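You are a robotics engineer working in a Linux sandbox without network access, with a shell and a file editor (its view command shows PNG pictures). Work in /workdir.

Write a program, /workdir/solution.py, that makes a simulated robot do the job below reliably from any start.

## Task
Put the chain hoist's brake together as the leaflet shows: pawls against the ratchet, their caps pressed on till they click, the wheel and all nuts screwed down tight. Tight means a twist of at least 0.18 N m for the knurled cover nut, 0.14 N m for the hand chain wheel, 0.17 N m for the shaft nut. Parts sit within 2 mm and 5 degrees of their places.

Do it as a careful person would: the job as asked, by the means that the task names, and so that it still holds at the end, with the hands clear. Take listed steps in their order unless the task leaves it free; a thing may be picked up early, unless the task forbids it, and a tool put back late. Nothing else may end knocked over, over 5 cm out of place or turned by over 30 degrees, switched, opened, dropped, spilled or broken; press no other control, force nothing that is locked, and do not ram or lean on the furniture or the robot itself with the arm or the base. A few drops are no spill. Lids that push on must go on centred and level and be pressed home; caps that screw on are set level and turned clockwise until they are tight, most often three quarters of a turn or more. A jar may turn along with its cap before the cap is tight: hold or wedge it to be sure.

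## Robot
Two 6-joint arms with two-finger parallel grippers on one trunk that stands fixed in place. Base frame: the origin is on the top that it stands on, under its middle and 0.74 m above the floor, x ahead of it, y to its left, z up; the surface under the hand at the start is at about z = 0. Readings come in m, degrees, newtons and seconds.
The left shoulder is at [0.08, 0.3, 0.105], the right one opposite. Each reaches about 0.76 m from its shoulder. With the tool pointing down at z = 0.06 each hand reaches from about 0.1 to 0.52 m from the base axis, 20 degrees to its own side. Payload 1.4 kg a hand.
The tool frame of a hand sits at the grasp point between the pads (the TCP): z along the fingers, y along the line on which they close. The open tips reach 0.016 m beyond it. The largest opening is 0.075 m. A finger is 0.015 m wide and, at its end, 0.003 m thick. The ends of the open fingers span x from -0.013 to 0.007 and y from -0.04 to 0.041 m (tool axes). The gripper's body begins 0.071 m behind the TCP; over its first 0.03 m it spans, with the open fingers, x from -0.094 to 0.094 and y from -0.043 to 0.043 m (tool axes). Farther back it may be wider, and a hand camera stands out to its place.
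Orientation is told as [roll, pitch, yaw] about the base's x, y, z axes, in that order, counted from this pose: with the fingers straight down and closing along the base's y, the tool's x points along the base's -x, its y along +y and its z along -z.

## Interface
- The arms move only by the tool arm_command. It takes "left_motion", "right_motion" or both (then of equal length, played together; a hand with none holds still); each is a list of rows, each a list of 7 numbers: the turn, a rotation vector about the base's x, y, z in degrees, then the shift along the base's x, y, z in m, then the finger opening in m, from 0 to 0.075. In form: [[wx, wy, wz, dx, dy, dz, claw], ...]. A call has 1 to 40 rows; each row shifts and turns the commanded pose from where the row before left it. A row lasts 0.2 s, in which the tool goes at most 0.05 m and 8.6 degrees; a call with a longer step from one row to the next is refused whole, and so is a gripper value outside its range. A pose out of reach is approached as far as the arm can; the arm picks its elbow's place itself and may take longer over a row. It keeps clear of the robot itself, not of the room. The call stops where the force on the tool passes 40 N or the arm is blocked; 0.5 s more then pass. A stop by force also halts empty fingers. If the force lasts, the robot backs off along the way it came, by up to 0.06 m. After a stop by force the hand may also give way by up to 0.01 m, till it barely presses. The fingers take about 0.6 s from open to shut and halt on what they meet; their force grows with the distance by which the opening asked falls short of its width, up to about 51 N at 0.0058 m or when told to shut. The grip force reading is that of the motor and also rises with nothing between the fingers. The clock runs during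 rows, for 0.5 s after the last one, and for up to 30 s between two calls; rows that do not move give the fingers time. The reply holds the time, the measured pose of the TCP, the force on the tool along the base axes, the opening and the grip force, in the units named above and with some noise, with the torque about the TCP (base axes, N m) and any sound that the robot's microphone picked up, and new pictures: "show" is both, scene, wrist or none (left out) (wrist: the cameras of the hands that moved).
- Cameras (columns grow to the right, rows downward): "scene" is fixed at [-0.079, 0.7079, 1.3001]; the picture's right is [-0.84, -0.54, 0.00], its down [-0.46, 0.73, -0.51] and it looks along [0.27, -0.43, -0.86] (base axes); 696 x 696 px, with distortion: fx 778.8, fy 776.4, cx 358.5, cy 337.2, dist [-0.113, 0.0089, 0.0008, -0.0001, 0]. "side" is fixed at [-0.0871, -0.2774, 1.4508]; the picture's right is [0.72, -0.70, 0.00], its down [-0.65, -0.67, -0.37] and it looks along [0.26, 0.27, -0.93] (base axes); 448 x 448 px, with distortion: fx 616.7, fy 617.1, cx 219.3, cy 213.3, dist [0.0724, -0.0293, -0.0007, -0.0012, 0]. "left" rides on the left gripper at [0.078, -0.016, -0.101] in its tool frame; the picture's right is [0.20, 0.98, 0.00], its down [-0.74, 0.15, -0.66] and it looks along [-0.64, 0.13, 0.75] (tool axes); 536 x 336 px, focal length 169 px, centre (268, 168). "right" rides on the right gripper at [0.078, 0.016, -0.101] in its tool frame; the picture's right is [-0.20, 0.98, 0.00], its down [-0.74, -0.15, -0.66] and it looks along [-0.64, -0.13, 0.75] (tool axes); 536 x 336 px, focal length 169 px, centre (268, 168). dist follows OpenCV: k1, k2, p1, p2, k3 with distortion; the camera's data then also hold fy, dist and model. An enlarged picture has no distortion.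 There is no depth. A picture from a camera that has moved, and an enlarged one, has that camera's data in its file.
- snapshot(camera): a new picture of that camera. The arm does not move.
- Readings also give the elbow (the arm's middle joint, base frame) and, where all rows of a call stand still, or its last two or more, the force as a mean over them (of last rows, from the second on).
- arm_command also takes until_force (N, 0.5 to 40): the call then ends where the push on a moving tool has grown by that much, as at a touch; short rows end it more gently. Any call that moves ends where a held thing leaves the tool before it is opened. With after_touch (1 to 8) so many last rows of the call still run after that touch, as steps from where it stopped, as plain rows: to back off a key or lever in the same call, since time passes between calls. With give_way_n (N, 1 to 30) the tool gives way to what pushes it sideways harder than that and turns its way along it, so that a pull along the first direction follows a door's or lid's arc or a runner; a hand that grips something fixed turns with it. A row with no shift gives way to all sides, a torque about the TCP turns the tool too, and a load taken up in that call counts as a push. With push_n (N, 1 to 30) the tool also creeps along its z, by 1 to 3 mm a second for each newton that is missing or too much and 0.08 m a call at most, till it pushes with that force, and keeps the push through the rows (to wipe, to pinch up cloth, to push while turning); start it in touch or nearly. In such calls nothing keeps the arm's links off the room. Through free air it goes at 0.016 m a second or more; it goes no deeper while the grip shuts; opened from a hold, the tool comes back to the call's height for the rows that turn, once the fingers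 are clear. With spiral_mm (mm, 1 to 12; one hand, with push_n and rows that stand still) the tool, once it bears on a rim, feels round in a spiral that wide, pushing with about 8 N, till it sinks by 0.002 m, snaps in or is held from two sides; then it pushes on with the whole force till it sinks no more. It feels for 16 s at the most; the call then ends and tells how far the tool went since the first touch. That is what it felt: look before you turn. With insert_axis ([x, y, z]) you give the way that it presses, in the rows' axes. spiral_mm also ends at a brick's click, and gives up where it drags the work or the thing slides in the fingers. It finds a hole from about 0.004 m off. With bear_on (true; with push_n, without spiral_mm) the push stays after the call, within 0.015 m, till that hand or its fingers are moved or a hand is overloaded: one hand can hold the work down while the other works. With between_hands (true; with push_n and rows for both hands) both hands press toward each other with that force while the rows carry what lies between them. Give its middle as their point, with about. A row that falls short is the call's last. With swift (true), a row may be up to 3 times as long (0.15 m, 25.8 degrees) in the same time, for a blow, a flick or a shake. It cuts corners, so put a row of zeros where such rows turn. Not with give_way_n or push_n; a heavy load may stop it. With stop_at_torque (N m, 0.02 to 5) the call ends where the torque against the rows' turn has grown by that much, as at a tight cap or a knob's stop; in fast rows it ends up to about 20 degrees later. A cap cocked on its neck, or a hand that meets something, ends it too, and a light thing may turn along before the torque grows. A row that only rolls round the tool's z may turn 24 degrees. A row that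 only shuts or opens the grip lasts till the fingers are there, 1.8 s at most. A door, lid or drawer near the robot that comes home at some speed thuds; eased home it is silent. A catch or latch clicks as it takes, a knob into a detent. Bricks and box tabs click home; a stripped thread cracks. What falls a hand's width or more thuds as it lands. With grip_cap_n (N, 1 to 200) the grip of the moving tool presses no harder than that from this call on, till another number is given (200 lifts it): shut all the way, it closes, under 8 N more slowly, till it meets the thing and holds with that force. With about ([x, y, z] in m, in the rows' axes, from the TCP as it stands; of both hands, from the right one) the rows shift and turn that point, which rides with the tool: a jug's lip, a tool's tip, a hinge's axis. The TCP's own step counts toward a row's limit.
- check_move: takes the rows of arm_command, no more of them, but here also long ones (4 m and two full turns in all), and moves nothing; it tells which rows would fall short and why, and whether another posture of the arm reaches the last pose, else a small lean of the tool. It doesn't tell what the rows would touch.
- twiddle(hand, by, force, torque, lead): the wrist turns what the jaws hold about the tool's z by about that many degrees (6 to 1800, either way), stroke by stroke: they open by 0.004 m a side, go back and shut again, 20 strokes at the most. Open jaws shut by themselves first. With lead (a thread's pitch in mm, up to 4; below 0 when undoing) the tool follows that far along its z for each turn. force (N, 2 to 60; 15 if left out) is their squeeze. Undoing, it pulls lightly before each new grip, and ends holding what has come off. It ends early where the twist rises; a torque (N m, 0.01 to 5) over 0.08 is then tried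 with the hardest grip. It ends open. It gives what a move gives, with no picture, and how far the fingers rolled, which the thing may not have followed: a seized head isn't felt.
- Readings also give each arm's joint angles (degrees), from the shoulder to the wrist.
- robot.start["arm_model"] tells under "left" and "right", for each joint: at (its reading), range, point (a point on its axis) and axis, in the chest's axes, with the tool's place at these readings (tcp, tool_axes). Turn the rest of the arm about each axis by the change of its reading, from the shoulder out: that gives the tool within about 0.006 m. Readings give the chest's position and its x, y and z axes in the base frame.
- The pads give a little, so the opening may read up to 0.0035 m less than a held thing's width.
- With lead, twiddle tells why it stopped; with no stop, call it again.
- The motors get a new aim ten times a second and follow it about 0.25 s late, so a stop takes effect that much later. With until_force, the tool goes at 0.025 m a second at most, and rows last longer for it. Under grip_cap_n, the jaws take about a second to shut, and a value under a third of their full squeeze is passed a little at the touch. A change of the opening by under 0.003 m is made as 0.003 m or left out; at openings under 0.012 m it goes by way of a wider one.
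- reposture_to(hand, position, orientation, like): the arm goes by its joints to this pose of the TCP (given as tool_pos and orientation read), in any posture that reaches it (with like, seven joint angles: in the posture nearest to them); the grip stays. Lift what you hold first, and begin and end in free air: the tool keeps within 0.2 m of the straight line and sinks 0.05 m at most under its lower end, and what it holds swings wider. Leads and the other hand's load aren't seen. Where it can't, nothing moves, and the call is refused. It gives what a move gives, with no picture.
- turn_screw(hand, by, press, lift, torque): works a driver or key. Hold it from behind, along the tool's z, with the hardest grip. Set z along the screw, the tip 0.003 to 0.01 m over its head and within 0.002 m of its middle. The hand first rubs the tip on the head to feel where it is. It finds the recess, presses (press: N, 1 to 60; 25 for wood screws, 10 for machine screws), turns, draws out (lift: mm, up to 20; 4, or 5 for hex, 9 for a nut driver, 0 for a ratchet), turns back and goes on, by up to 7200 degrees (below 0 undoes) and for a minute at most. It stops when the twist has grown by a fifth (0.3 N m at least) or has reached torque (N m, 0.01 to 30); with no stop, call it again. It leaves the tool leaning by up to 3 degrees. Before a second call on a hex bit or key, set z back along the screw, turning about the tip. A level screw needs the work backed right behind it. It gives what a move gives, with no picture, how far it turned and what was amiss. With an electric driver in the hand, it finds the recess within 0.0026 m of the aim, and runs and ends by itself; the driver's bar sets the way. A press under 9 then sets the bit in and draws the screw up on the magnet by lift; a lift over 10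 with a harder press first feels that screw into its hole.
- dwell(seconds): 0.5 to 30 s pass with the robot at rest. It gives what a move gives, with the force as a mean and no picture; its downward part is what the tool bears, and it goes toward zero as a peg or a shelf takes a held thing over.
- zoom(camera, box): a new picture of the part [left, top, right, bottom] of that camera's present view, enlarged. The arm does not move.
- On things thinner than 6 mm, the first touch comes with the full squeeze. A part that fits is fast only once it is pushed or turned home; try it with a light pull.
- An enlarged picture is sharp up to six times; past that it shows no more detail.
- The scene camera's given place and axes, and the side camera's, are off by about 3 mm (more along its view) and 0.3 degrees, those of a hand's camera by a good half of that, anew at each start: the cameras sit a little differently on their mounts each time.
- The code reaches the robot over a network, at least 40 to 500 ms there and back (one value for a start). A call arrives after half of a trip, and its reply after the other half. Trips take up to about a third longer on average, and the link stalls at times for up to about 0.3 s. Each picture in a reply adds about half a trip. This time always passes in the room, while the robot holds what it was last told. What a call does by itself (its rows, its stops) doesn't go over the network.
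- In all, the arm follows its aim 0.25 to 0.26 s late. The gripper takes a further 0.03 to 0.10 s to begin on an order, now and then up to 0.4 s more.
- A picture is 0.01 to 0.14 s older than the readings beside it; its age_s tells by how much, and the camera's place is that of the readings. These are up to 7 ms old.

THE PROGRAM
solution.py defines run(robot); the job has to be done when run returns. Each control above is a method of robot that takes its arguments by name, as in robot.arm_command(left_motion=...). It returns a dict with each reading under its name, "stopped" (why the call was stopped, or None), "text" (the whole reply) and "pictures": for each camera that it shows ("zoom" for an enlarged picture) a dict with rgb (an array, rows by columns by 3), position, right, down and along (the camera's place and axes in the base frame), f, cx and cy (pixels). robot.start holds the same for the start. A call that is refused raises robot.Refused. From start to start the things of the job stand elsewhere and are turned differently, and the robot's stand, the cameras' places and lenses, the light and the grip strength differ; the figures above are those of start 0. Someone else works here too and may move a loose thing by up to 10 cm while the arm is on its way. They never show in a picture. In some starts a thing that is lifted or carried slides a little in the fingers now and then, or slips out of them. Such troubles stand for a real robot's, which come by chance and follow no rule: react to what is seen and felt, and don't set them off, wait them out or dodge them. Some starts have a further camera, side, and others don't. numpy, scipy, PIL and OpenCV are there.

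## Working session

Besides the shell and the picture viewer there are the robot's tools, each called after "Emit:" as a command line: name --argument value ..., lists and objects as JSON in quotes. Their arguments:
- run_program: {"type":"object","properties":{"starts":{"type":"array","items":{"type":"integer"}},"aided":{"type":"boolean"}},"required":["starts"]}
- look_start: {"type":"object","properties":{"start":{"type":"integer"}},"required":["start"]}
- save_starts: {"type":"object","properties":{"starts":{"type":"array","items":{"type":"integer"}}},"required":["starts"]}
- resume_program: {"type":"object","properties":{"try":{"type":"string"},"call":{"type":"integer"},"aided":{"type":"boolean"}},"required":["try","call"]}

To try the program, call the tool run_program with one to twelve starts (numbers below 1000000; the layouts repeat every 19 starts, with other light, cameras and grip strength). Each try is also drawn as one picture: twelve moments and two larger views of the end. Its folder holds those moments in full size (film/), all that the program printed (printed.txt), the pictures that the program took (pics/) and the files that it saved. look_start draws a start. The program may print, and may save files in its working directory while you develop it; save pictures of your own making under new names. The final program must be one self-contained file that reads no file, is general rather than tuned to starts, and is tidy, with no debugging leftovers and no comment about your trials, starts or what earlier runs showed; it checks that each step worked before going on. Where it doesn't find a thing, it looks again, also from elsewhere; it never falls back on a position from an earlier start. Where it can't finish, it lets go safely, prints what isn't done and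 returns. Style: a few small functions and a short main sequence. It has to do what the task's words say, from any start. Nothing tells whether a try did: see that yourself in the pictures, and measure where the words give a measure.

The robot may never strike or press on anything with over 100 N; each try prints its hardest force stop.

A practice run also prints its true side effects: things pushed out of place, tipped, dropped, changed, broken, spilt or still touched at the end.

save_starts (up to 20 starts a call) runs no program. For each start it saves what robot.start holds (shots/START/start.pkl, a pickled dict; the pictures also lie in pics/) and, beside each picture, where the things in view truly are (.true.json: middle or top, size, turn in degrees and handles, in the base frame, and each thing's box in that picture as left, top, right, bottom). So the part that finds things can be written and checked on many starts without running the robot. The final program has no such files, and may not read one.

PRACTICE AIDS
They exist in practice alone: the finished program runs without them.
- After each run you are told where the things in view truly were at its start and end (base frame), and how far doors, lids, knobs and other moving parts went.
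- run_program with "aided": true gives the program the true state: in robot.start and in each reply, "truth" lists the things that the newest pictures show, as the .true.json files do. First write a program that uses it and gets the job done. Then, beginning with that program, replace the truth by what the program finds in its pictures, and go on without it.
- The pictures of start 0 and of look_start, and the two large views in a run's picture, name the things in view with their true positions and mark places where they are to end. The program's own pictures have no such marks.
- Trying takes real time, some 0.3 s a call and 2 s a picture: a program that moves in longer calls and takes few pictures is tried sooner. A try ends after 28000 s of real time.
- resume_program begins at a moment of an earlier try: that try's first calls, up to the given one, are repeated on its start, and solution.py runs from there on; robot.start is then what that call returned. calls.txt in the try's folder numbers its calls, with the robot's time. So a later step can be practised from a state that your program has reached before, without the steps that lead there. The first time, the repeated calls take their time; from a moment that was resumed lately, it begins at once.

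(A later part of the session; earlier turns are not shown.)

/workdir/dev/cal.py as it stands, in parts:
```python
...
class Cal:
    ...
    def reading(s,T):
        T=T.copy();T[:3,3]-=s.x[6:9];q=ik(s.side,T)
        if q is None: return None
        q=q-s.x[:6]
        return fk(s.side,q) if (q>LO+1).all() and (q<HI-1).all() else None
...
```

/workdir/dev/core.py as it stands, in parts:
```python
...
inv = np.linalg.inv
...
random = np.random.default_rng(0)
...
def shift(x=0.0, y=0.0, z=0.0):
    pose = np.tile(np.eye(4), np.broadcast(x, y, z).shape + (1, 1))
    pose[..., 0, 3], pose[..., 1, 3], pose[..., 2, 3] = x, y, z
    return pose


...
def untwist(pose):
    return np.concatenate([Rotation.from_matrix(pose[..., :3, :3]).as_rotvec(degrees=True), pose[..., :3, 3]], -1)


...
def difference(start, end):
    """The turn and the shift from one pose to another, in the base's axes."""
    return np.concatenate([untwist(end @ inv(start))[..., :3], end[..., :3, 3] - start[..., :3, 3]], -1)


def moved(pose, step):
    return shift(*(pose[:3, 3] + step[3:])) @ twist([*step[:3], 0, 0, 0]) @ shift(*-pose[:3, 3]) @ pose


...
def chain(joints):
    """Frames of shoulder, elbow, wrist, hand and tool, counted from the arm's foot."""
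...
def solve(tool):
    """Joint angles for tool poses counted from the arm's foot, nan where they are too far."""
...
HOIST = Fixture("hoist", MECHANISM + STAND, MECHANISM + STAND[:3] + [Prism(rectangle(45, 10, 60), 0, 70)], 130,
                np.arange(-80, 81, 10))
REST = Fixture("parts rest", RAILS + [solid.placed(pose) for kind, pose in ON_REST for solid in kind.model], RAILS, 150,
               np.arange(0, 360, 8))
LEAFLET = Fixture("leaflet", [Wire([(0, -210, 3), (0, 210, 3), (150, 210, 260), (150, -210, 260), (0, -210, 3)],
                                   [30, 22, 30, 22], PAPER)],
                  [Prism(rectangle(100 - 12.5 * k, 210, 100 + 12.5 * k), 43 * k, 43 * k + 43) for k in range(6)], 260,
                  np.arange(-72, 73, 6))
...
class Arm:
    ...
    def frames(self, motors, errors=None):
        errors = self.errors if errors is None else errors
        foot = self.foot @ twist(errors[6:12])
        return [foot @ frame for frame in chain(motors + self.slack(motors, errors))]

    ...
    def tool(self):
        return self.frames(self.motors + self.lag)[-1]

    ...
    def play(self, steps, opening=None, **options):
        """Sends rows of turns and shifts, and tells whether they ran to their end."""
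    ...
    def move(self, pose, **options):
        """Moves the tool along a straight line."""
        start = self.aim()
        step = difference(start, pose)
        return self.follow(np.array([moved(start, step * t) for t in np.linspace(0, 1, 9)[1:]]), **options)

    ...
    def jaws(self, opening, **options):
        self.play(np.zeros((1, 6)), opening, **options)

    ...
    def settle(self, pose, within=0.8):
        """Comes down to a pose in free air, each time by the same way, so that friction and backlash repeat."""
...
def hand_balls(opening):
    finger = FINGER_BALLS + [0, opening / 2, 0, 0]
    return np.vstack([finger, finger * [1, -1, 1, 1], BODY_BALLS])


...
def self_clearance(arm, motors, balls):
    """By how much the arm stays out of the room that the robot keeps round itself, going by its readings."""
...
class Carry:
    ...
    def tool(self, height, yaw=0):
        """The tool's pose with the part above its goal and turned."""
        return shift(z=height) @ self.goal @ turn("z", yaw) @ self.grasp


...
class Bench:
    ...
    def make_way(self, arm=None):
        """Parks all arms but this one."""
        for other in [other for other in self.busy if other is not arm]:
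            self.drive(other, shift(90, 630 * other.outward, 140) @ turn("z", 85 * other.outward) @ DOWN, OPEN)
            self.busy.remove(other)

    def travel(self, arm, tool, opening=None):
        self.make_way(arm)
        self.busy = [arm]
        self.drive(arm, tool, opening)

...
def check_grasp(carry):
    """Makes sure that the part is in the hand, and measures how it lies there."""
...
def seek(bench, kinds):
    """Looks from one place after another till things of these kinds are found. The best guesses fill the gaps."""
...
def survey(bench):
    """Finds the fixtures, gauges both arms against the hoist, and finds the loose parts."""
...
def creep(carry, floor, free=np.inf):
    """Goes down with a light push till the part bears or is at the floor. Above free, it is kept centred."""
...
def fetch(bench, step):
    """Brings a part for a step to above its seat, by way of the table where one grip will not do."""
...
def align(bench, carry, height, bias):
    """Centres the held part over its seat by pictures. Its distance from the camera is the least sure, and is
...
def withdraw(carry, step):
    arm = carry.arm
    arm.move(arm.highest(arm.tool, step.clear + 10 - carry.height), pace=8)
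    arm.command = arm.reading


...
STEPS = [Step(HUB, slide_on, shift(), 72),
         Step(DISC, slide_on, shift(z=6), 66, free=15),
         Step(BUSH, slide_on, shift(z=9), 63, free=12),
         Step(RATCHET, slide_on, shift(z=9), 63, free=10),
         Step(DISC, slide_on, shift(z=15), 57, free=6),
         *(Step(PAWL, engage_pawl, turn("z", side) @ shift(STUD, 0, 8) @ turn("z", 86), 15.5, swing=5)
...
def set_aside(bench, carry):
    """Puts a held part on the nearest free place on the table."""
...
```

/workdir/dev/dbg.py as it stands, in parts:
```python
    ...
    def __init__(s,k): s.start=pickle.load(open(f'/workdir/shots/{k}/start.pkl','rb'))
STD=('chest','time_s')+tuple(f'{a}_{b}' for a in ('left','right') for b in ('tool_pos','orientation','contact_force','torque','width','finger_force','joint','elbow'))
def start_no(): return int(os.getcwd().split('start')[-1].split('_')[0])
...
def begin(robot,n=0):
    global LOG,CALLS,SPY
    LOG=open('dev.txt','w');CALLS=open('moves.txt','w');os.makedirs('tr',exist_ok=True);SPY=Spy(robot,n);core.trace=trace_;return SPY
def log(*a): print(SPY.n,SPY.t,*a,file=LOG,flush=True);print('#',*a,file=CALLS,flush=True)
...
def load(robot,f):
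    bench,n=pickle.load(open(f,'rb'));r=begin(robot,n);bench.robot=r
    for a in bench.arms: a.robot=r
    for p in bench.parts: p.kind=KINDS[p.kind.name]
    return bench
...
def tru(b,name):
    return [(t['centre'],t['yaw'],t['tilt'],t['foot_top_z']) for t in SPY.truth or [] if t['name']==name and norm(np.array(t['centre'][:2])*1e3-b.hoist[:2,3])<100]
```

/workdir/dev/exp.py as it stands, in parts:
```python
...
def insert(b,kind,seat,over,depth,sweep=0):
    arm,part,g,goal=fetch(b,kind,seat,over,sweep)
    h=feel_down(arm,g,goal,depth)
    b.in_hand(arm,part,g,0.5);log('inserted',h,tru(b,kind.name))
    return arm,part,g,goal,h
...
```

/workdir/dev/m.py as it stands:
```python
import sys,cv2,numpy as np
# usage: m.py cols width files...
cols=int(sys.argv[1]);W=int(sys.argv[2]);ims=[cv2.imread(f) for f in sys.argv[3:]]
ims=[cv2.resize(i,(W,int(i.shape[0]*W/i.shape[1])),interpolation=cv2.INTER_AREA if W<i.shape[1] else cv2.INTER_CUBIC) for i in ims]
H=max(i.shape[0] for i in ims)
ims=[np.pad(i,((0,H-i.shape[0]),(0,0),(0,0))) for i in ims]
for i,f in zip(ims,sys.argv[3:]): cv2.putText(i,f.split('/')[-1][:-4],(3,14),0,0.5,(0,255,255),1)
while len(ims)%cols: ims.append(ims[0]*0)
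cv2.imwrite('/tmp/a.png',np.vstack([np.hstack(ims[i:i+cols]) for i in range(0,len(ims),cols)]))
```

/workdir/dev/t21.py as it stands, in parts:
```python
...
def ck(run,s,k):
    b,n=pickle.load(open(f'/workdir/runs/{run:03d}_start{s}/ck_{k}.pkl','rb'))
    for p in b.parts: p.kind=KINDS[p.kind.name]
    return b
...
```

Emit:
run_program --starts '[13,2,19,21]' --aided true

```text
start 13: the program ran to its end; ended at 374 s after 265 calls; force stops 0; side effects: none; picture: runs/033_start13/film.png
truly, at the start (base frame, m): brake hub middle [0.223, 0.337, 0.03], turned -68.0 degrees; friction disc middle [0.306, 0.373, 0.023], turned -68.0 degrees; friction disc middle [0.338, 0.293, 0.023], turned -68.0 degrees; bronze bush middle [0.253, 0.262, 0.024], turned -68.0 degrees; ratchet ring middle [0.371, 0.21, 0.024], turned -68.0 degrees; check washer middle [0.281, 0.193, 0.023], turned -68.0 degrees; pawl middle [0.18, -0.086, 0.004], turned -80.0 degrees; pawl middle [0.086, -0.156, 0.004], turned -61.0 degrees; wheel guard middle [0.458, -0.176, 0.009], turned 100.0 degrees; pawl cap middle [0.18, -0.141, 0.006], turned 50.0 degrees; knurled cover nut middle [0.252, -0.269, 0.007], turned -146.0 degrees; pawl cap middle [0.195, -0.416, 0.006], turned -77.0 degrees; knurled cover nut middle [0.321, -0.311, 0.007], turned 102.0 degrees; hand chain wheel middle [0.305, -0.178, 0.02], turned -94.0 degrees; shaft nut middle [0.123, -0.024, 0.006], turned -83.0 degrees; brake parts rest middle [0.297, 0.274, 0.011], turned -68.0 degrees
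truly, at the end (base frame, m): brake hub middle [0.223, 0.337, 0.03], turned -68.0 degrees; friction disc middle [0.306, 0.373, 0.023], turned -68.0 degrees; friction disc middle [0.338, 0.293, 0.023], turned -68.0 degrees; bronze bush middle [0.253, 0.262, 0.024], turned -68.0 degrees; ratchet ring middle [0.371, 0.21, 0.024], turned -68.0 degrees; check washer middle [0.281, 0.193, 0.023], turned -68.0 degrees; pawl middle [0.18, -0.086, 0.004], turned -80.0 degrees; pawl middle [0.086, -0.156, 0.004], turned -61.0 degrees; wheel guard middle [0.458, -0.176, 0.009], turned 100.0 degrees; pawl cap middle [0.18, -0.141, 0.006], turned 50.0 degrees; knurled cover nut middle [0.252, -0.269, 0.007], turned -146.0 degrees; pawl cap middle [0.195, -0.416, 0.006], turned -77.0 degrees; knurled cover nut middle [0.321, -0.311, 0.007], turned 102.0 degrees; hand chain wheel middle [0.397, -0.387, 0.02], turned -140.0 degrees; shaft nut middle [0.123, -0.024, 0.006], turned -83.0 degrees; chalk flask middle [0.05, -1.03, 0.051], turned -90.0 degrees

start 2: the program ran to its end; ended at 467 s after 282 calls; force stops 0; side effects: none; picture: runs/033_start2/film.png
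truly, at the start (base frame, m): brake hub middle [0.204, 0.489, 0.03], turned -83.0 degrees; friction disc middle [0.293, 0.503, 0.023], turned -83.0 degrees; friction disc middle [0.304, 0.418, 0.023], turned -83.0 degrees; bronze bush middle [0.215, 0.41, 0.024], turned -83.0 degrees; ratchet ring middle [0.316, 0.33, 0.024], turned -83.0 degrees; check washer middle [0.224, 0.335, 0.023], turned -83.0 degrees; pawl middle [0.204, 0.047, 0.004], turned -124.0 degrees; pawl middle [0.23, -0.057, 0.004], turned -60.0 degrees; wheel guard middle [0.582, -0.061, 0.009], turned 106.0 degrees; pawl cap middle [0.21, -0.185, 0.006], turned -3.0 degrees; knurled cover nut middle [0.303, -0.204, 0.007], turned -97.0 degrees; pawl cap middle [0.196, -0.123, 0.006], turned 153.0 degrees; knurled cover nut middle [0.459, -0.119, 0.007], turned 0.0 degrees; hand chain wheel middle [0.356, -0.064, 0.02], turned -5.0 degrees; shaft nut middle [0.168, -0.015, 0.006], turned -19.0 degrees; brake parts rest middle [0.26, 0.41, 0.011], turned -83.0 degrees
truly, at the end (base frame, m): brake hub middle [0.204, 0.489, 0.03], turned -83.0 degrees; friction disc middle [0.293, 0.503, 0.023], turned -83.0 degrees; friction disc middle [0.304, 0.418, 0.023], turned -83.0 degrees; bronze bush middle [0.215, 0.41, 0.024], turned -83.0 degrees; ratchet ring middle [0.316, 0.33, 0.024], turned -83.0 degrees; check washer middle [0.224, 0.335, 0.023], turned -83.0 degrees; pawl middle [0.204, 0.047, 0.004], turned -124.0 degrees; pawl middle [0.23, -0.057, 0.004], turned -60.0 degrees; wheel guard middle [0.582, -0.061, 0.009], turned 106.0 degrees; pawl cap middle [0.21, -0.185, 0.006], turned -3.0 degrees; knurled cover nut middle [0.303, -0.204, 0.007], turned -97.0 degrees; pawl cap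 middle [0.196, -0.123, 0.006], turned 153.0 degrees; knurled cover nut middle [0.459, -0.119, 0.007], turned 0.0 degrees; hand chain wheel middle [0.352, -0.084, 0.02], turned -18.0 degrees; shaft nut middle [0.168, -0.015, 0.006], turned -19.0 degrees; chalk flask middle [0.1, -0.88, 0.051], turned -90.0 degrees

start 19: the program ran to its end; ended at 261 s after 188 calls; force stops 0; side effects: none; picture: runs/033_start19/film.png
truly, at the start (base frame, m): brake hub middle [0.356, 0.449, 0.03], turned -123.0 degrees; friction disc middle [0.433, 0.403, 0.023], turned -123.0 degrees; friction disc middle [0.387, 0.331, 0.023], turned -123.0 degrees; bronze bush middle [0.313, 0.382, 0.024], turned -123.0 degrees; ratchet ring middle [0.338, 0.256, 0.024], turned -123.0 degrees; check washer middle [0.272, 0.32, 0.023], turned -123.0 degrees; pawl middle [0.218, -0.125, 0.004], turned -79.0 degrees; pawl middle [0.311, -0.098, 0.004], turned -75.0 degrees; wheel guard middle [0.45, -0.26, 0.009], turned 173.0 degrees; pawl cap middle [0.317, -0.181, 0.006], turned -78.0 degrees; knurled cover nut middle [0.382, -0.164, 0.007], turned -86.0 degrees; pawl cap middle [0.127, -0.219, 0.006], turned 119.0 degrees; knurled cover nut middle [0.279, -0.396, 0.007], turned 31.0 degrees; hand chain wheel middle [0.499, -0.104, 0.02], turned -2.0 degrees; shaft nut middle [0.1, -0.002, 0.006], turned -113.0 degrees; brake parts rest middle [0.348, 0.354, 0.011], turned -123.0 degrees
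truly, at the end (base frame, m): brake hub middle [0.356, 0.449, 0.03], turned -123.0 degrees; friction disc middle [0.433, 0.403, 0.023], turned -123.0 degrees; friction disc middle [0.387, 0.331, 0.023], turned -123.0 degrees; bronze bush middle [0.313, 0.382, 0.024], turned -123.0 degrees; ratchet ring middle [0.338, 0.256, 0.024], turned -123.0 degrees; check washer middle [0.272, 0.32, 0.023], turned -123.0 degrees; pawl middle [0.322, 0.043, 0.097], turned -88.0 degrees; pawl middle [0.399, 0.058, 0.097], turned 88.0 degrees; wheel guard middle [0.45, -0.26, 0.009], turned 173.0 degrees; pawl cap middle [0.407, 0.05, 0.107], turned -63.0 degrees; knurled cover nut middle [0.382, -0.164, 0.007], turned -86.0 degrees; pawl cap middle [0.313, 0.05, 0.107], turned -154.0 degrees; knurled cover nut middle [0.279, -0.396, 0.007], turned 31.0 degrees; hand chain wheel middle [0.499, -0.104, 0.02], turned -2.0 degrees; shaft nut middle [0.1, -0.002, 0.006], turned -113.0 degrees; chalk flask middle [0.1, -0.98, 0.051], turned -90.0 degrees

start 21: the program ran to its end; ended at 322 s after 236 calls; force stops 0; side effects: none; picture: runs/033_start21/film.png
truly, at the start (base frame, m): brake hub middle [0.204, 0.489, 0.03], turned -83.0 degrees; friction disc middle [0.293, 0.503, 0.023], turned -83.0 degrees; friction disc middle [0.304, 0.418, 0.023], turned -83.0 degrees; bronze bush middle [0.215, 0.41, 0.024], turned -83.0 degrees; ratchet ring middle [0.316, 0.33, 0.024], turned -83.0 degrees; check washer middle [0.224, 0.335, 0.023], turned -83.0 degrees; pawl middle [0.204, 0.047, 0.004], turned -124.0 degrees; pawl middle [0.23, -0.057, 0.004], turned -60.0 degrees; wheel guard middle [0.582, -0.061, 0.009], turned 106.0 degrees; pawl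 cap middle [0.21, -0.185, 0.006], turned -3.0 degrees; knurled cover nut middle [0.303, -0.204, 0.007], turned -97.0 degrees; pawl cap middle [0.196, -0.123, 0.006], turned 153.0 degrees; knurled cover nut middle [0.459, -0.119, 0.007], turned 0.0 degrees; hand chain wheel middle [0.356, -0.064, 0.02], turned -5.0 degrees; shaft nut middle [0.168, -0.015, 0.006], turned -19.0 degrees; brake parts rest middle [0.26, 0.41, 0.011], turned -83.0 degrees
truly, at the end (base frame, m): brake hub middle [0.204, 0.489, 0.03], turned -83.0 degrees; friction disc middle [0.293, 0.503, 0.023], turned -83.0 degrees; friction disc middle [0.304, 0.418, 0.023], turned -83.0 degrees; bronze bush middle [0.215, 0.41, 0.024], turned -83.0 degrees; ratchet ring middle [0.316, 0.33, 0.024], turned -83.0 degrees; check washer middle [0.224, 0.335, 0.023], turned -83.0 degrees; pawl middle [0.322, 0.144, 0.097], turned -85.0 degrees; pawl middle [0.397, 0.155, 0.097], turned 105.0 degrees; wheel guard middle [0.582, -0.061, 0.009], turned 106.0 degrees; pawl cap middle [0.313, 0.15, 0.107], turned 40.0 degrees; knurled cover nut middle [0.303, -0.204, 0.007], turned -97.0 degrees; pawl cap middle [0.407, 0.15, 0.107], turned -167.0 degrees; knurled cover nut middle [0.459, -0.119, 0.007], turned 0.0 degrees; hand chain wheel middle [0.356, -0.064, 0.02], turned -5.0 degrees; shaft nut middle [0.168, -0.015, 0.006], turned -19.0 degrees; chalk flask middle [0.1, -0.88, 0.051], turned -90.0 degrees
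```

```bash
cd /workdir; for s in 13 2; do echo "== $s"; grep " T " runs/033_start$s/dev.txt | cut -d' ' -f4- | cut -c1-110; done; for s in 19 21; do echo "== $s"; grep " T \|TROUBLE\|DONE\|SEAT\|FETCH\|spiral\|swung\|REGRIP" runs/033_start$s/dev.txt | cut -d' ' -f3- | cut -c1-250; done
```

```text
== 13
0 stuck [ 0.26 -0.3   0.28 -1.62  1.22 39.01]
  wobbled [-0.4  -1.24 -0.05 -0.87  1.13 39.38] [-4.5, -1.6, -5.8]
  wobbled [ 0.15 -1.93 -0.13 -1.08  1.67 39.71] [2.2, -1.6, -0.5]
  wobbled [-0.26 -2.41 -0.43 -1.79  1.33 39.58] [-4.3, -2.6, -6.6]
  -> 2 39.1
1 stuck [-0.07 -0.16 -0.15 -0.46 -0.68 29.68]
  -> 0 29.7
2 stuck [ 0.3  -0.57  0.14  0.55  0.07 39.24]
  wobbled [ 0.31 -0.98 -0.01 -0.13 -0.51 37.95] [5.0, 2.7, 0.2]
  -> 1 27.8
3 stuck [-0.05 -0.46 -0.1  -1.28  0.88 39.16]
  wobbled [ 0.31 -1.22 -0.23 -1.85  2.63 39.36] [-0.4, -2.3, -2.7]
  wobbled [-0.22 -2.32 -0.93 -0.31  0.38 39.22] [-2.4, -1.7, -4.1]
  wobbled [ 0.21 -2.76 -1.17 -1.73  0.87 39.61] [5.0, 1.6, 1.2]
  -> 2 39.1
4 stuck [ 0.19 -0.36  0.21 -1.39  0.28 39.12]
  wobbled [-0.54 -1.01 -0.17 -1.01  0.51 39.12] [-5.0, -2.5, -6.5]
  wobbled [-0.96 -2.09 -0.84 -0.43  0.65 38.95] [-3.9, -3.0, -4.1]
  wobbled [-1.48 -2.8  -1.14  0.24  1.36 39.32] [-3.9, -2.8, -6.1]
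  -> 2 39.1
5 stuck [ 0.12 -0.2  -0.2   0.87 -0.31 39.34]
  wobbled [-0.01 -0.7  -0.32  1.94  0.03 39.8 ] [1.5, 1.7, -2.5]
  wobbled [ 0.18 -0.94 -0.41  1.92  0.46 39.47] [5.3, 1.4, 3.6]
  wobbled [ 0.28 -1.18 -0.39  1.55  1.05 39.35] [4.2, 2.2, 3.1]
  -> 2 39.1
6 stuck [ 0.22 -0.22 -0.25 -0.35 -0.62 27.58]
  -> 0 27.6
7 stuck [ 0.28 -0.2   0.08 -2.12 -0.1  39.17]
  wobbled [ 0.22 -0.99 -0.41 -1.13 -1.24 39.09] [-4.0, -2.5, -3.2]
  wobbled [ 0.69 -1.6  -0.59 -1.09 -0.19 39.19] [5.4, 1.4, 2.1]
  wobbled [ 0.3  -2.44 -1.   -0.68 -0.99 39.2 ] [2.7, 1.8, 2.5]
  -> 2 38.8
  end 38.6
== 2
0 stuck [-0.47 -0.37  0.14 -0.29  0.45 39.45]
  wobbled [-1.12 -0.53 -0.14 -1.35 -1.1  39.99] [2.4, -2.9, 2.9]
  wobbled [-1.92 -1.12  0.13 -0.5  -1.49 40.45] [1.5, -3.6, 2.6]
  wobbled [-2.66 -1.68  0.14 -1.05 -1.93 40.55] [1.6, -2.9, 2.4]
  -> 2 40.2
1 stuck [-0.59 -0.27  0.11 -0.49  1.34 38.78]
  wobbled [-1.32 -0.83  0.37  1.42  0.89 37.49] [-3.7, 2.8, -7.0]
  -> 1 28.9
2 stuck [-0.3  -0.36  0.15  2.61  0.27 39.53]
  wobbled [-0.94  0.16 -0.11  2.87 -0.17 39.87] [0.1, -0.3, -1.9]
  wobbled [-1.69 -0.09 -0.27  4.25 -0.04 39.84] [-3.9, 3.1, -5.2]
  wobbled [-2.44  0.13 -0.42  4.54  0.11 40.1 ] [-4.7, 2.2, -5.0]
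  -> 2 40.0
3 stuck [-0.49 -0.17  0.01  0.98  2.5  39.18]
  wobbled [-1.42 -1.1   0.16  2.95  1.87 40.01] [0.0, -1.7, 0.4]
  wobbled [-2.59 -0.76 -0.12  2.05  0.93 39.8 ] [-2.5, 3.8, -5.6]
  wobbled [-3.14 -0.76 -0.19  2.24  0.71 40.34] [2.5, -3.8, 1.8]
  -> 2 40.2
4 stuck [-0.59  0.01  0.06  0.49 -1.01 39.59]
  wobbled [-1.12  0.12 -0.04  0.58 -2.07 39.83] [-1.4, 3.6, -6.0]
  wobbled [-1.61 -0.52  0.1   1.59 -2.14 40.29] [-0.2, -1.5, -1.4]
  wobbled [-1.54 -0.92  0.05  1.84 -1.4  39.43] [2.3, -3.2, 2.4]
  -> 2 39.5
5 stuck [-0.23 -0.08  0.06  0.4   0.98 29.17]
  -> 0 29.2
6 stuck [-0.59 -0.05 -0.11 -0.82 -0.39 39.39]
  wobbled [-1.33 -0.35 -0.02 -0.49 -0.92 39.8 ] [-2.7, 2.8, -6.4]
  wobbled [-2.07 -0.58 -0.   -1.75 -1.85 39.96] [2.1, -3.9, 3.0]
  wobbled [-2.75 -0.63  0.03 -1.01 -1.53 39.93] [-2.2, 3.7, -4.0]
  -> 2 39.8
7 stuck [-0.48  0.15  0.04 -1.48  0.2  39.53]
  wobbled [-1.04 -0.05  0.11 -0.6  -0.7  39.72] [1.3, -2.3, 4.1]
  wobbled [-1.85 -0.17  0.34  0.3  -1.33 39.96] [1.6, -3.5, 3.1]
  wobbled [-2.7  -1.04  0.74  1.82 -1.79 40.19] [0.7, -3.8, 2.0]
  -> 2 40.0
  end 39.7
== 19
FETCH pawl right 5.3 tilt 30
spiral [-0.67 -0.75  0.09  1.96  1.25 -2.22] right w 15.2 stopped in row 3 (right hand): it sank and bears again, or is held fro
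swung [-1.09 -0.66  5.08  2.09  1.62 -2.42]
SEAT 0.76 [-4.05  4.72  3.49  0.01  0.08  0.1 ]
DONE pawl [([0.399, 0.057, 0.097], 89.0, 7, [0.09, 0.103])]
FETCH pawl left 1.7 tilt 25
swung [ 0.29 -0.48  4.87  0.22  0.22 -0.49]
SEAT 0.78 [-1.35  1.48  5.96 -0.02  0.05  0.07]
DONE pawl [([0.322, 0.043, 0.097], -88.0, 2, [0.092, 0.102]), ([0.399, 0.057, 0.097], 89.0, 7, [0.09, 0.103])]
FETCH pawl cap right 2.5 tilt 25
spiral [ 0.83 -1.13 -0.06  1.35  1.05 -0.57] right w 13.7 stopped in row 3 (right hand): it sank and bears again, or is held fro
T lowered [ 0.83 -1.13 -0.06  1.35  1.05 -0.57] 
T pressed [  1.8   -2.17  -0.24   0.94  -0.18 -13.89] heard: snap [-6.1, -6.0, 30.0] 13.700000000000001
SEAT 0.74 [-0.45  0.44 -0.36 -0.14  0.32  0.24]
DONE pawl cap [([0.407, 0.05, 0.107], -63.0, 0, [0.102, 0.113]), ([0.322, 0.043, 0.097], -88.0, 2, [0.092, 0.102]), ([0.399, 0.058, 0.097], 88.0, 2, [0.092, 0.102])]
FETCH pawl cap left 6.3 tilt 40
T lowered [-0.33  0.34  0.01 -0.34 -0.16  1.26] 
T pressed [-1.32  1.19  0.23 -0.97 -1.69 -9.39] heard: snap [-13.8, 13.6, 30.1] 13.700000000000001
SEAT 0.75 [ 0.44 -0.13 -0.49 -0.06  0.08  0.1 ]
DONE pawl cap [([0.407, 0.05, 0.107], -63.0, 0, [0.102, 0.113]), ([0.313, 0.05, 0.107], -154.0, 0, [0.102, 0.113]), ([0.322, 0.043, 0.097], -88.0, 2, [0.092, 0.102]), ([0.399, 0.058, 0.097], 88.0, 2, [0.092, 0.102])]
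== 21
FETCH pawl left 2.2 tilt 15
spiral [-1.19  0.58 -0.14 -1.03 -0.01  6.94] left w 16.5 None
spiral [ 0.21 -1.19  0.03 -1.86 -0.49  7.66] left w 16.5 None
swung [-0.04  0.02  4.83 -0.43  0.72 -0.09]
SEAT 0.72 [-4.55  3.17  6.22 -0.33 -0.23  0.64]
DONE pawl [([0.398, 0.157, 0.097], 92.0, 7, [0.09, 0.103])]
FETCH pawl left 1.8 tilt 25
swung [ 0.32 -0.12  5.14 -0.68  0.5  -0.25]
SEAT 0.76 [-3.73  5.47  5.55 -0.07  0.13  0.35]
DONE pawl [([0.322, 0.143, 0.097], -88.0, 7, [0.09, 0.103]), ([0.398, 0.157, 0.097], 92.0, 7, [0.09, 0.103])]
FETCH pawl cap left 1.7 tilt 25
T lowered [-0.37 -0.22  0.2  -0.24 -0.72  1.08] 
T pressed [ -1.42   0.06   0.32  -0.21   0.46 -10.4 ] heard: snap [-8.9, 4.4, 31.9] 13.899999999999999
SEAT 0.77 [ 0.62 -0.09  0.61 -0.18  0.    0.16]
DONE pawl cap [([0.407, 0.15, 0.107], -167.0, 0, [0.102, 0.113]), ([0.322, 0.143, 0.097], -88.0, 7, [0.09, 0.103]), ([0.397, 0.155, 0.097], 105.0, 2, [0.092, 0.102])]
FETCH pawl cap left 2.0 tilt 30
T lowered [-0.22 -0.19  0.15 -0.07 -0.75  1.05] 
T pressed [-0.78 -0.18  0.19  0.11  0.13 -8.3 ] heard: snap [-11.0, 6.8, 30.1] 13.6
SEAT 0.77 [ 0.55 -0.03  1.49 -0.23 -0.03 -0.06]
DONE pawl cap [([0.313, 0.15, 0.107], 40.0, 0, [0.102, 0.113]), ([0.407, 0.15, 0.107], -167.0, 0, [0.102, 0.113]), ([0.322, 0.144, 0.097], -85.0, 2, [0.092, 0.102]), ([0.397, 0.155, 0.097], 105.0, 2, [0.092, 0.102])]
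```

```bash
cd /workdir; cat > solution.py <<'E'
import sys; sys.path.insert(0,'/workdir/dev')
from dbg import *
import dbg, core
def wheel(b):
    st=STEPS[9];c=fetch(b,st);arm=c.arm
    for k in range(8):
        align(b,c,st.clear+3,0)
        a=random.uniform(0,6.28);o=1.3*np.array([np.cos(a),np.sin(a),0])
        g=c.goal;c.goal=shift(*o)@g;arm.settle(c.tool(st.clear+3),0.7);c.goal=g
        h=creep(c,12);log('T',k,'stuck',untwist(inv(c.goal)@c.pose))
        if h>14:
            arm.move(shift(z=1)@arm.tool)
            arm.jaws(36);b.robot.snapshot(camera='scene');log('T   ',tru(b,'hand chain wheel'),arm.heard)
            if tru(b,'hand chain wheel')[0][3][0]<0.125: arm.move(c.tool(12),pace=6)
            arm.jaws(0);check_grasp(c);log('T   regripped',untwist(inv(c.goal)@c.pose),arm.width)
        withdraw(c,st)
    set_aside(b,c)
def run(robot):
    b=Bench(begin(robot));survey(b)
    wheel(b)
    b.make_way()
E
```

```text
(no output)
```

Emit:
run_program --starts '[13,2]' --aided true

```text
start 13: the program crashed; ended at 141 s after 115 calls; force stops 0; side effects: none; picture: runs/034_start13/film.png
truly, at the start (base frame, m): brake hub middle [0.223, 0.337, 0.03], turned -68.0 degrees; friction disc middle [0.306, 0.373, 0.023], turned -68.0 degrees; friction disc middle [0.338, 0.293, 0.023], turned -68.0 degrees; bronze bush middle [0.253, 0.262, 0.024], turned -68.0 degrees; ratchet ring middle [0.371, 0.21, 0.024], turned -68.0 degrees; check washer middle [0.281, 0.193, 0.023], turned -68.0 degrees; pawl middle [0.18, -0.086, 0.004], turned -80.0 degrees; pawl middle [0.086, -0.156, 0.004], turned -61.0 degrees; wheel guard middle [0.458, -0.176, 0.009], turned 100.0 degrees; pawl cap middle [0.18, -0.141, 0.006], turned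 50.0 degrees; knurled cover nut middle [0.252, -0.269, 0.007], turned -146.0 degrees; pawl cap middle [0.195, -0.416, 0.006], turned -77.0 degrees; knurled cover nut middle [0.321, -0.311, 0.007], turned 102.0 degrees; hand chain wheel middle [0.305, -0.178, 0.02], turned -94.0 degrees; shaft nut middle [0.123, -0.024, 0.006], turned -83.0 degrees; brake parts rest middle [0.297, 0.274, 0.011], turned -68.0 degrees
truly, at the end (base frame, m): brake hub middle [0.223, 0.337, 0.03], turned -68.0 degrees; friction disc middle [0.306, 0.373, 0.023], turned -68.0 degrees; friction disc middle [0.338, 0.293, 0.023], turned -68.0 degrees; bronze bush middle [0.253, 0.262, 0.024], turned -68.0 degrees; ratchet ring middle [0.371, 0.21, 0.024], turned -68.0 degrees; check washer middle [0.281, 0.193, 0.023], turned -68.0 degrees; pawl middle [0.18, -0.086, 0.004], turned -80.0 degrees; pawl middle [0.086, -0.156, 0.004], turned -61.0 degrees; wheel guard middle [0.458, -0.176, 0.009], turned 100.0 degrees; pawl cap middle [0.18, -0.141, 0.006], turned 50.0 degrees; knurled cover nut middle [0.252, -0.269, 0.007], turned -146.0 degrees; pawl cap middle [0.195, -0.416, 0.006], turned -77.0 degrees; knurled cover nut middle [0.321, -0.311, 0.007], turned 102.0 degrees; hand chain wheel middle [0.31, 0.0, 0.135], turned -43.0 degrees; shaft nut middle [0.123, -0.024, 0.006], turned -83.0 degrees; brake parts rest middle [0.297, 0.274, 0.011], turned -68.0 degrees
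Traceback (most recent call last):
  File "solution.py", line 20, in run
    wheel(b)
    ~~~~~^^^
  File "solution.py", line 15, in wheel
    arm.jaws(0);check_grasp(c);log('T   regripped',untwist(inv(c.goal)@c.pose),arm.width)
                ~~~~~~~~~~~^^^
  File "/workdir/dev/core.py", line 1154, in check_grasp
    raise Trouble(f"the {kind.name} is not in the hand")
core.Trouble: the hand chain wheel is not in the hand

start 2: the program crashed; ended at 99 s after 59 calls; force stops 0; side effects: none; picture: runs/034_start2/film.png
truly, at the start (base frame, m): brake hub middle [0.204, 0.489, 0.03], turned -83.0 degrees; friction disc middle [0.293, 0.503, 0.023], turned -83.0 degrees; friction disc middle [0.304, 0.418, 0.023], turned -83.0 degrees; bronze bush middle [0.215, 0.41, 0.024], turned -83.0 degrees; ratchet ring middle [0.316, 0.33, 0.024], turned -83.0 degrees; check washer middle [0.224, 0.335, 0.023], turned -83.0 degrees; pawl middle [0.204, 0.047, 0.004], turned -124.0 degrees; pawl middle [0.23, -0.057, 0.004], turned -60.0 degrees; wheel guard middle [0.582, -0.061, 0.009], turned 106.0 degrees; pawl cap middle [0.21, -0.185, 0.006], turned -3.0 degrees; knurled cover nut middle [0.303, -0.204, 0.007], turned -97.0 degrees; pawl cap middle [0.196, -0.123, 0.006], turned 153.0 degrees; knurled cover nut middle [0.459, -0.119, 0.007], turned 0.0 degrees; hand chain wheel middle [0.356, -0.064, 0.02], turned -5.0 degrees; shaft nut middle [0.168, -0.015, 0.006], turned -19.0 degrees; brake parts rest middle [0.26, 0.41, 0.011], turned -83.0 degrees
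truly, at the end (base frame, m): brake hub middle [0.204, 0.489, 0.03], turned -83.0 degrees; friction disc middle [0.293, 0.503, 0.023], turned -83.0 degrees; friction disc middle [0.304, 0.418, 0.023], turned -83.0 degrees; bronze bush middle [0.215, 0.41, 0.024], turned -83.0 degrees; ratchet ring middle [0.316, 0.33, 0.024], turned -83.0 degrees; check washer middle [0.224, 0.335, 0.023], turned -83.0 degrees; pawl middle [0.204, 0.047, 0.004], turned -124.0 degrees; pawl middle [0.23, -0.057, 0.004], turned -60.0 degrees; wheel guard middle [0.582, -0.061, 0.009], turned 106.0 degrees; pawl cap middle [0.21, -0.185, 0.006], turned -3.0 degrees; knurled cover nut middle [0.303, -0.204, 0.007], turned -97.0 degrees; pawl cap middle [0.196, -0.123, 0.006], turned 153.0 degrees; knurled cover nut middle [0.459, -0.119, 0.007], turned 0.0 degrees; hand chain wheel middle [0.425, -0.03, 0.02], turned -6.0 degrees; shaft nut middle [0.168, -0.015, 0.006], turned -19.0 degrees; chalk flask middle [0.1, -0.88, 0.051], turned -90.0 degrees
Traceback (most recent call last):
  File "solution.py", line 20, in run
    wheel(b)
    ~~~~~^^^
  File "solution.py", line 5, in wheel
    st=STEPS[9];c=fetch(b,st);arm=c.arm
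                  ~~~~~^^^^^^
  File "/workdir/dev/core.py", line 1316, in fetch
    take(bench, carry)
    ~~~~^^^^^^^^^^^^^^
  File "/workdir/dev/core.py", line 1269, in take
    check_grasp(carry)
    ~~~~~~~~~~~^^^^^^^
  File "/workdir/dev/core.py", line 1154, in check_grasp
    raise Trouble(f"the {kind.name} is not in the hand")
core.Trouble: the hand chain wheel is not in the hand
```

```bash
cd /workdir; for s in 13 2; do echo "== $s"; grep " T " runs/034_start$s/dev.txt | cut -d' ' -f4- | cut -c1-110; tail -2 runs/034_start$s/printed.txt; done
```

```text
== 13
0 stuck [ 0.15 -0.34 -0.18 -2.1   0.62 39.53]
   [([0.31, 0.0, 0.135], -40.0, 0, [0.116, 0.155])] 
  regripped [-0.05  0.05 -0.26  0.08 -1.62 11.02] 29.6
1 stuck [ 0.35 -0.13  0.13 -2.38  0.39 38.86]
   [([0.31, 0.0, 0.135], -41.0, 0, [0.116, 0.155])] 
  regripped [-0.14  0.13 -1.13 -0.5  -1.17 11.25] 29.6
2 stuck [ 0.34 -0.08  0.09 -1.48  0.18 39.19]
   [([0.31, 0.0, 0.135], -43.0, 0, [0.116, 0.155])] 
    raise Trouble(f"the {kind.name} is not in the hand")
core.Trouble: the hand chain wheel is not in the hand
== 2
    raise Trouble(f"the {kind.name} is not in the hand")
core.Trouble: the hand chain wheel is not in the hand
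```

```bash
cd /workdir; tail -5 runs/034_start13/moves.txt | sed 's/M \[[^]]*\]//' | cut -c1-200; echo; tail -16 runs/034_start2/moves.txt | sed 's/M \[[^]]*\]//' | cut -c1-200; ls runs/034_start2/tr | tail -4
```

```text
111 137.0 r 1 [0.3, -0.1, 0.0, -0.8, 0.5, 3.9] 0.0 {} -> [303.1, 5.9, 204.4] F [4.6, 2.9, -0.1]  w 29.6 59.1 right joints allow a turn about the tool's z of: [190.0, -50.0]
112 138.0 r 1 [0.0, 0.0, 0.0, 0.0, 0.0, 0.0] 36.0 {} -> [304.1, 6.7, 206.8] F [4.1, 2.0, 2.7]  w 35.6 0.2 left_mean force: [0.09, -0.46, -0.62] right_mean force: [2.58, 1.46, 0.25] right joints allow 
# T    [([0.31, 0.0, 0.135], -43.0, 0, [0.116, 0.155])] 
114 139.7 r 5 [-0.3, -0.0, -0.1, 1.4, 1.1, -28.1] 36.0 {} -> [304.8, 8.2, 179.4] F [3.2, 2.0, 1.8]  w 35.6 0.0 right joints allow a turn about the tool's z of: [190.0, -50.0]
115 140.7 r 1 [0.0, 0.0, 0.0, 0.0, 0.0, 0.0] 0.0 {} -> [305.3, 8.4, 178.6] F [-1.6, -0.7, -1.5]  w 0.0 44.9 left_mean force: [0.48, -0.74, 0.03] right_mean force: [1.22, 1.11, -0.04] right joints allo

45 79.1 l 1 [0.1, -0.6, -0.5, 0.3, 0.2, -28.0] 42.0 {} -> [357.5, -64.2, 72.7] F [1.3, -1.2, 0.6]  w 42.0 0.1 left joints allow a turn about the tool's z of: [130.0, -110.0]
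46 80.1 l 1 [-0.4, -0.1, -0.5, 2.2, 1.5, 3.7] 42.0 {} -> [361.3, -63.5, 76.0] F [-2.2, 1.6, -2.6]  w 42.0 0.1 left joints allow a turn about the tool's z of: [130.0, -110.0]
47 81.7 l 4 [0.4, 0.1, 0.5, -2.2, -1.7, -11.8] 42.0 {} -> [358.8, -65.0, 67.0] F [-1.1, 1.6, -0.6]  w 42.0 0.0 left joints allow a turn about the tool's z of: [130.0, -110.0]
# sight left 0.72 [-0.1  -0.13 -0.26 -1.71 -1.43  0.26] [358.34 -62.97   0.26]
49 83.6 l 1 [-0.3, 0.0, -0.7, 0.3, 0.4, 11.5] 42.0 {} -> [359.6, -65.0, 76.0] F [0.1, 0.2, -2.0]  w 42.0 0.1 left joints allow a turn about the tool's z of: [130.0, -110.0]
50 85.2 l 4 [0.4, 0.1, 0.5, -2.2, -1.7, -11.8] 42.0 {} -> [356.8, -65.9, 67.8] F [-0.2, 0.9, 1.6]  w 42.0 0.0 left joints allow a turn about the tool's z of: [130.0, -110.0]
51 86.5 l 2 [-0.7, -0.0, -0.6, 3.5, 2.3, 12.9] 42.0 {} -> [360.6, -65.4, 78.4] F [3.1, -4.9, -0.3]  w 42.0 0.0 left joints allow a turn about the tool's z of: [130.0, -110.0]
52 88.2 l 4 [0.7, 0.1, 0.7, -3.5, -2.6, -14.0] 42.0 {} -> [356.2, -65.4, 66.9] F [-0.5, 1.2, 1.4]  w 42.0 0.2 left joints allow a turn about the tool's z of: [130.0, -110.0]
53 89.3 l 2 [-1.0, -0.2, -0.9, 5.0, 3.1, 15.9] 42.0 {} -> [363.4, -63.8, 79.2] F [-0.9, -0.1, -2.6]  w 42.0 0.1 left joints allow a turn about the tool's z of: [130.0, -110.0]
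54 91.1 l 5 [0.9, 0.2, 1.0, -4.8, -3.5, -16.3] 42.0 {} -> [356.8, -66.7, 64.4] F [-3.0, 4.4, -0.8]  w 42.0 0.0 left joints allow a turn about the tool's z of: [130.0, -110.0]
55 92.3 l 2 [-1.1, -0.2, -1.3, 6.0, 4.7, 19.8] 42.0 {} -> [363.2, -63.2, 82.4] F [-0.2, 0.3, -2.6]  w 42.0 0.1 left joints allow a turn about the tool's z of: [120.0, -110.0]
56 94.3 l 6 [1.2, 0.2, 1.3, -6.1, -4.4, -18.5] 42.0 {} -> [356.5, -66.2, 67.6] F [0.0, 0.7, 2.0]  w 42.0 0.1 left joints allow a turn about the tool's z of: [130.0, -110.0]
57 95.9 l 4 [0.1, -0.1, -0.0, 0.0, -0.4, -14.8] 42.0 {} -> [356.8, -67.2, 52.6] F [0.7, -1.1, 1.7]  w 42.0 0.0 left joints allow a turn about the tool's z of: [130.0, -110.0]
58 97.3 l 1 [0.0, 0.0, 0.0, 0.0, 0.0, 0.0] 0.0 {} -> [358.1, -66.9, 51.9] F [-2.5, 3.6, -0.5]  w 0.0 36.1 left_mean force: [-2.68, 4.15, -0.46] right_mean force: [-0.2, 0.2, -0.16] left joints allow a
# grip left w 0.0 None
59 98.7 l 3 [-0.0, -0.0, 0.0, 0.2, 0.7, 30.2] 0.0 {} -> [358.1, -66.0, 79.9] F [-0.2, 0.7, -1.9]  w 0.0 36.4 left joints allow a turn about the tool's z of: [130.0, -110.0]
0044_sight.jpg
0044_sight.pkl
0048_sight.jpg
0048_sight.pkl
```

```bash
cd /workdir; sed -i "s/'joint','elbow'))/'joint','elbow','mean'))+('left joints allow','right joints allow')/" dev/dbg.py; grep -n "^2[56][0-9] \|^27[0-5] \|TROUBLE\|SEAT" runs/031_start14/moves.txt | sed -n '4,36p' | sed 's/M \[[^]]*\]//' | cut -c1-160; cd dev; python3 - <<'E'
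from t21 import *
f=sorted(glob.glob('/workdir/runs/031_start14/tr/02[5-7]*_gauge.pkl'))
b=ck(31,14,3)
for x in f:
    d=pickle.load(open(x,'rb'));a=b.arms[0];print(x[-14:],d[5],self_clearance(a,d[5][None],hand_balls(58)))
E
```

```text
319:# SEAT 0.66 [  0.05   0.06 -14.99  -0.63  -0.88   0.82]
358:250 310.7 l 3 [-0.0, 0.0, -0.1, -0.1, -0.0, -10.3] 0.0 {} -> [353.8, -157.6, 160.0] F [4.4, -7.0, 3.6]  w 49.4 58.9 
360:251 312.0 l 3 [-0.0, 0.1, -0.0, -0.1, -0.2, -10.1] 0.0 {} -> [353.4, -158.2, 152.3] F [2.1, -4.0, 2.1]  w 49.4 59.5 
362:252 313.3 l 3 [0.0, 0.1, -0.0, -0.1, -0.1, -8.6] 0.0 {} -> [354.0, -158.1, 141.9] F [4.0, -6.4, 1.8]  w 49.4 59.0 
364:253 314.1 l 1 [-0.0, 0.1, -0.0, -0.2, -0.0, -3.7] 0.0 {} -> [353.4, -156.8, 137.1] F [3.3, -4.8, 1.7]  w 49.4 58.7 
366:254 315.2 l 2 [-0.0, 0.1, -0.0, 0.1, -0.5, -4.3] 0.0 {} -> [352.9, -157.6, 132.8] F [1.8, -4.9, 1.3]  w 49.4 59.4 
368:255 316.5 l 3 [-0.0, 0.0, -0.0, -0.0, -0.1, -4.3] 0.0 {} -> [353.9, -158.6, 131.7] F [-1.0, -0.1, -0.1]  w 49.1 58.2 
370:256 317.4 l 1 [-0.0, 0.0, -0.0, -0.0, -0.0, -1.2] 0.0 {} -> [353.5, -159.3, 131.6] F [2.1, -2.9, 4.0]  w 49.1 58.2 
372:257 334.5 l 3 [0.0, 0.0, 0.0, 0.0, 0.0, 0.0] 0.0 {'push_n': 8, 'insert_axis': [0, 0, -1], 'spiral_mm': 3.5} -> [355.7, -157.3, 130.2] F [-1.7, -0.3, 11.9]  
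374:258 335.4 l 1 [0.1, -0.0, -0.1, -1.0, -0.7, 2.4] 0.0 {} -> [355.6, -157.5, 130.7] F [-2.5, 3.0, 4.5]  w 49.4 58.1 
375:259 336.5 l 1 [0.0, 0.0, 0.0, 0.0, 0.0, 0.0] 58.0 {} -> [355.6, -156.2, 129.2] F [-2.1, 1.4, 5.8]  w 58.2 0.0 
376:260 337.8 l 3 [0.8, -0.5, -0.6, 0.8, 2.3, 39.7] 58.0 {} -> [351.1, -139.8, 152.6] F [-3.5, 3.3, -1.6]  w 58.2 0.0 
380:# SEAT 0.72 [-2.7  -3.87 -0.91 -0.73  0.36  2.8 ]
381:# TROUBLE the friction disc does not sit right friction disc [([0.362, -0.153, 0.104], 166.0, 4, [0.099, 0.108]), ([0.36, -0.151, 0.093], -140.0, 0, [0.091,
382:266 340.5 l 1 [4.8, 1.6, 0.1, -5.8, 15.0, -16.6] 58.0 {} -> [349.6, -132.6, 144.0] F [0.6, -1.8, 4.4]  w 58.2 0.2 
383:267 341.4 l 1 [0.0, 0.0, 0.0, 0.0, 0.0, 0.0] 58.2 {} -> [349.8, -132.0, 143.2] F [1.0, -1.9, 3.2]  w 58.2 0.0 
384:268 342.6 l 3 [3.1, 0.1, 0.3, 0.5, 9.2, 30.7] 58.2 {} -> [346.7, -113.9, 168.7] F [-4.5, 6.4, -2.9]  w 58.2 0.1 
633:# TROUBLE there is no way to grip the friction disc friction disc [([0.362, -0.153, 0.104], 166.0, 4, [0.099, 0.108])]
758:# TROUBLE there is no way to grip the friction disc friction disc [([0.362, -0.153, 0.104], 166.0, 4, [0.099, 0.108])]
883:# TROUBLE there is no way to grip the friction disc friction disc [([0.362, -0.153, 0.104], 166.0, 4, [0.099, 0.108])]
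1003:# TROUBLE there is no way to grip the friction disc friction disc [([0.362, -0.153, 0.104], 166.0, 4, [0.099, 0.108])]
1128:# TROUBLE there is no way to grip the friction disc friction disc [([0.362, -0.153, 0.104], 166.0, 4, [0.099, 0.108])]
1253:# TROUBLE there is no way to grip the friction disc friction disc [([0.362, -0.153, 0.104], 166.0, 4, [0.099, 0.108])]
1378:# TROUBLE there is no way to grip the friction disc friction disc [([0.362, -0.153, 0.104], 166.0, 4, [0.099, 0.108])]
0261_gauge.pkl [-56.34  31.99  63.21  45.57  -2.02  -5.77] [40.]
```

```bash
cd /workdir; ls runs/031_start14/tr/*TROUBLE* | head -2; ls runs/031_start14/pics | sed -n '1,3p'; f=$(ls runs/031_start14/pics/*_scene.png | awk -F/ '$4>="26"' | head -1); echo $f; python3 dev/m.py 3 500 $(ls runs/031_start14/tr/*TROUBLE* | head -2) $f; grep -n "^260 " -A0 runs/031_start14/moves.txt | cut -c1-400
```

```text
runs/031_start14/tr/0263_TROUBLE_w.jpg
runs/031_start14/tr/0265_TROUBLE_s.jpg
000_left.json
000_left.png
000_right.json
runs/031_start14/pics/296_scene.png
376:260 337.8 l 3 [0.8, -0.5, -0.6, 0.8, 2.3, 39.7] 58.0 {} -> [351.1, -139.8, 152.6] F [-3.5, 3.3, -1.6] M [-0.07, -0.01, -0.05] w 58.2 0.0 
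```

View /tmp/a.png

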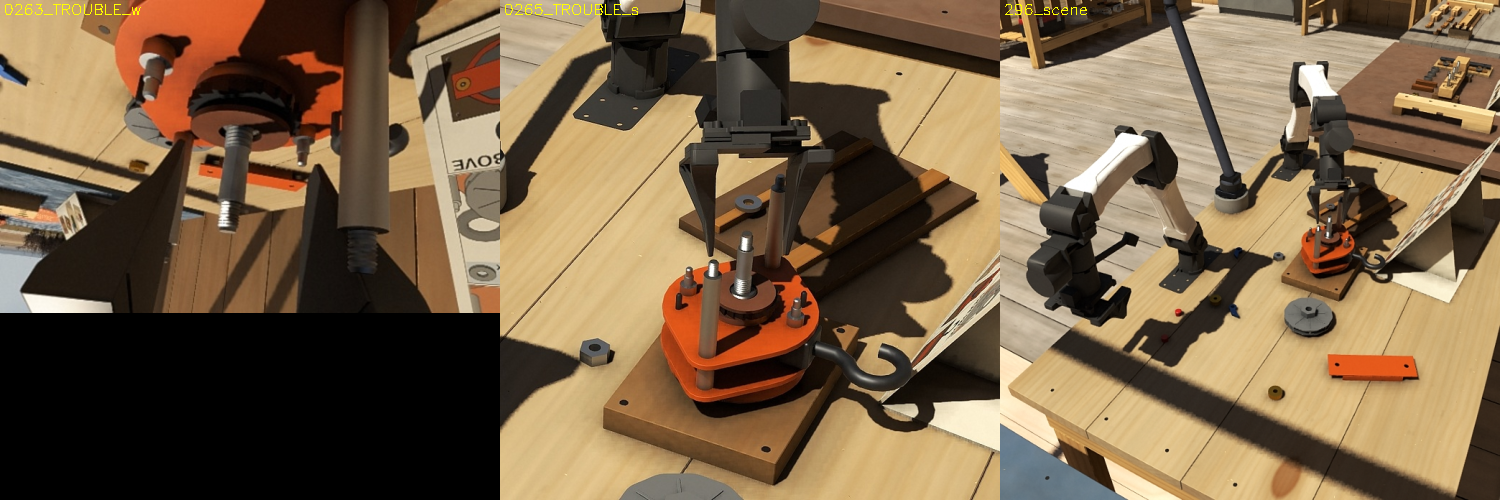

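```bash
cd /workdir; cat > solution.py <<'E'
import sys; sys.path.insert(0,'/workdir/dev')
from dbg import *
import dbg, core
def run(robot):
    b=Bench(begin(robot));seek(b,[HOIST,LEAFLET,REST]);arm=b.arms[0]
    for sw in (-56.3,-72):
        T=arm.foot@chain(np.array([sw,31.99,63.21,45.57,-2.02,-5.77]))[-1]
        T=moved(T,np.array([-4.8,-1.6,0,4.5,-16,-23]))
        log('T',solve(inv(arm.foot)@T),solve(inv(arm.foot)@shift(z=40)@T))
        b.travel(arm,arm.frames(solve(inv(arm.foot)@shift(z=110)@T))[-1],58)
        log('T at',arm.motors,arm.reading[:3,3],(shift(z=110)@T)[:3,3])
        st=difference(arm.command,T)
        r=robot.check_move(left_motion=[[*st[:3],*st[3:]/1000,.058]]+[[0,0,0,0,0,.013,.058]]*9);log('T',r['text'][:900])
        for dz in (-13,13,13,13):
            arm.play(np.array([[0,0,0,0,0,dz]]));log('T',dz,arm.motors,arm.reading[:3,3],arm.reply['left_joint angles'])
    b.make_way()
E
```

```text
(no output)
```

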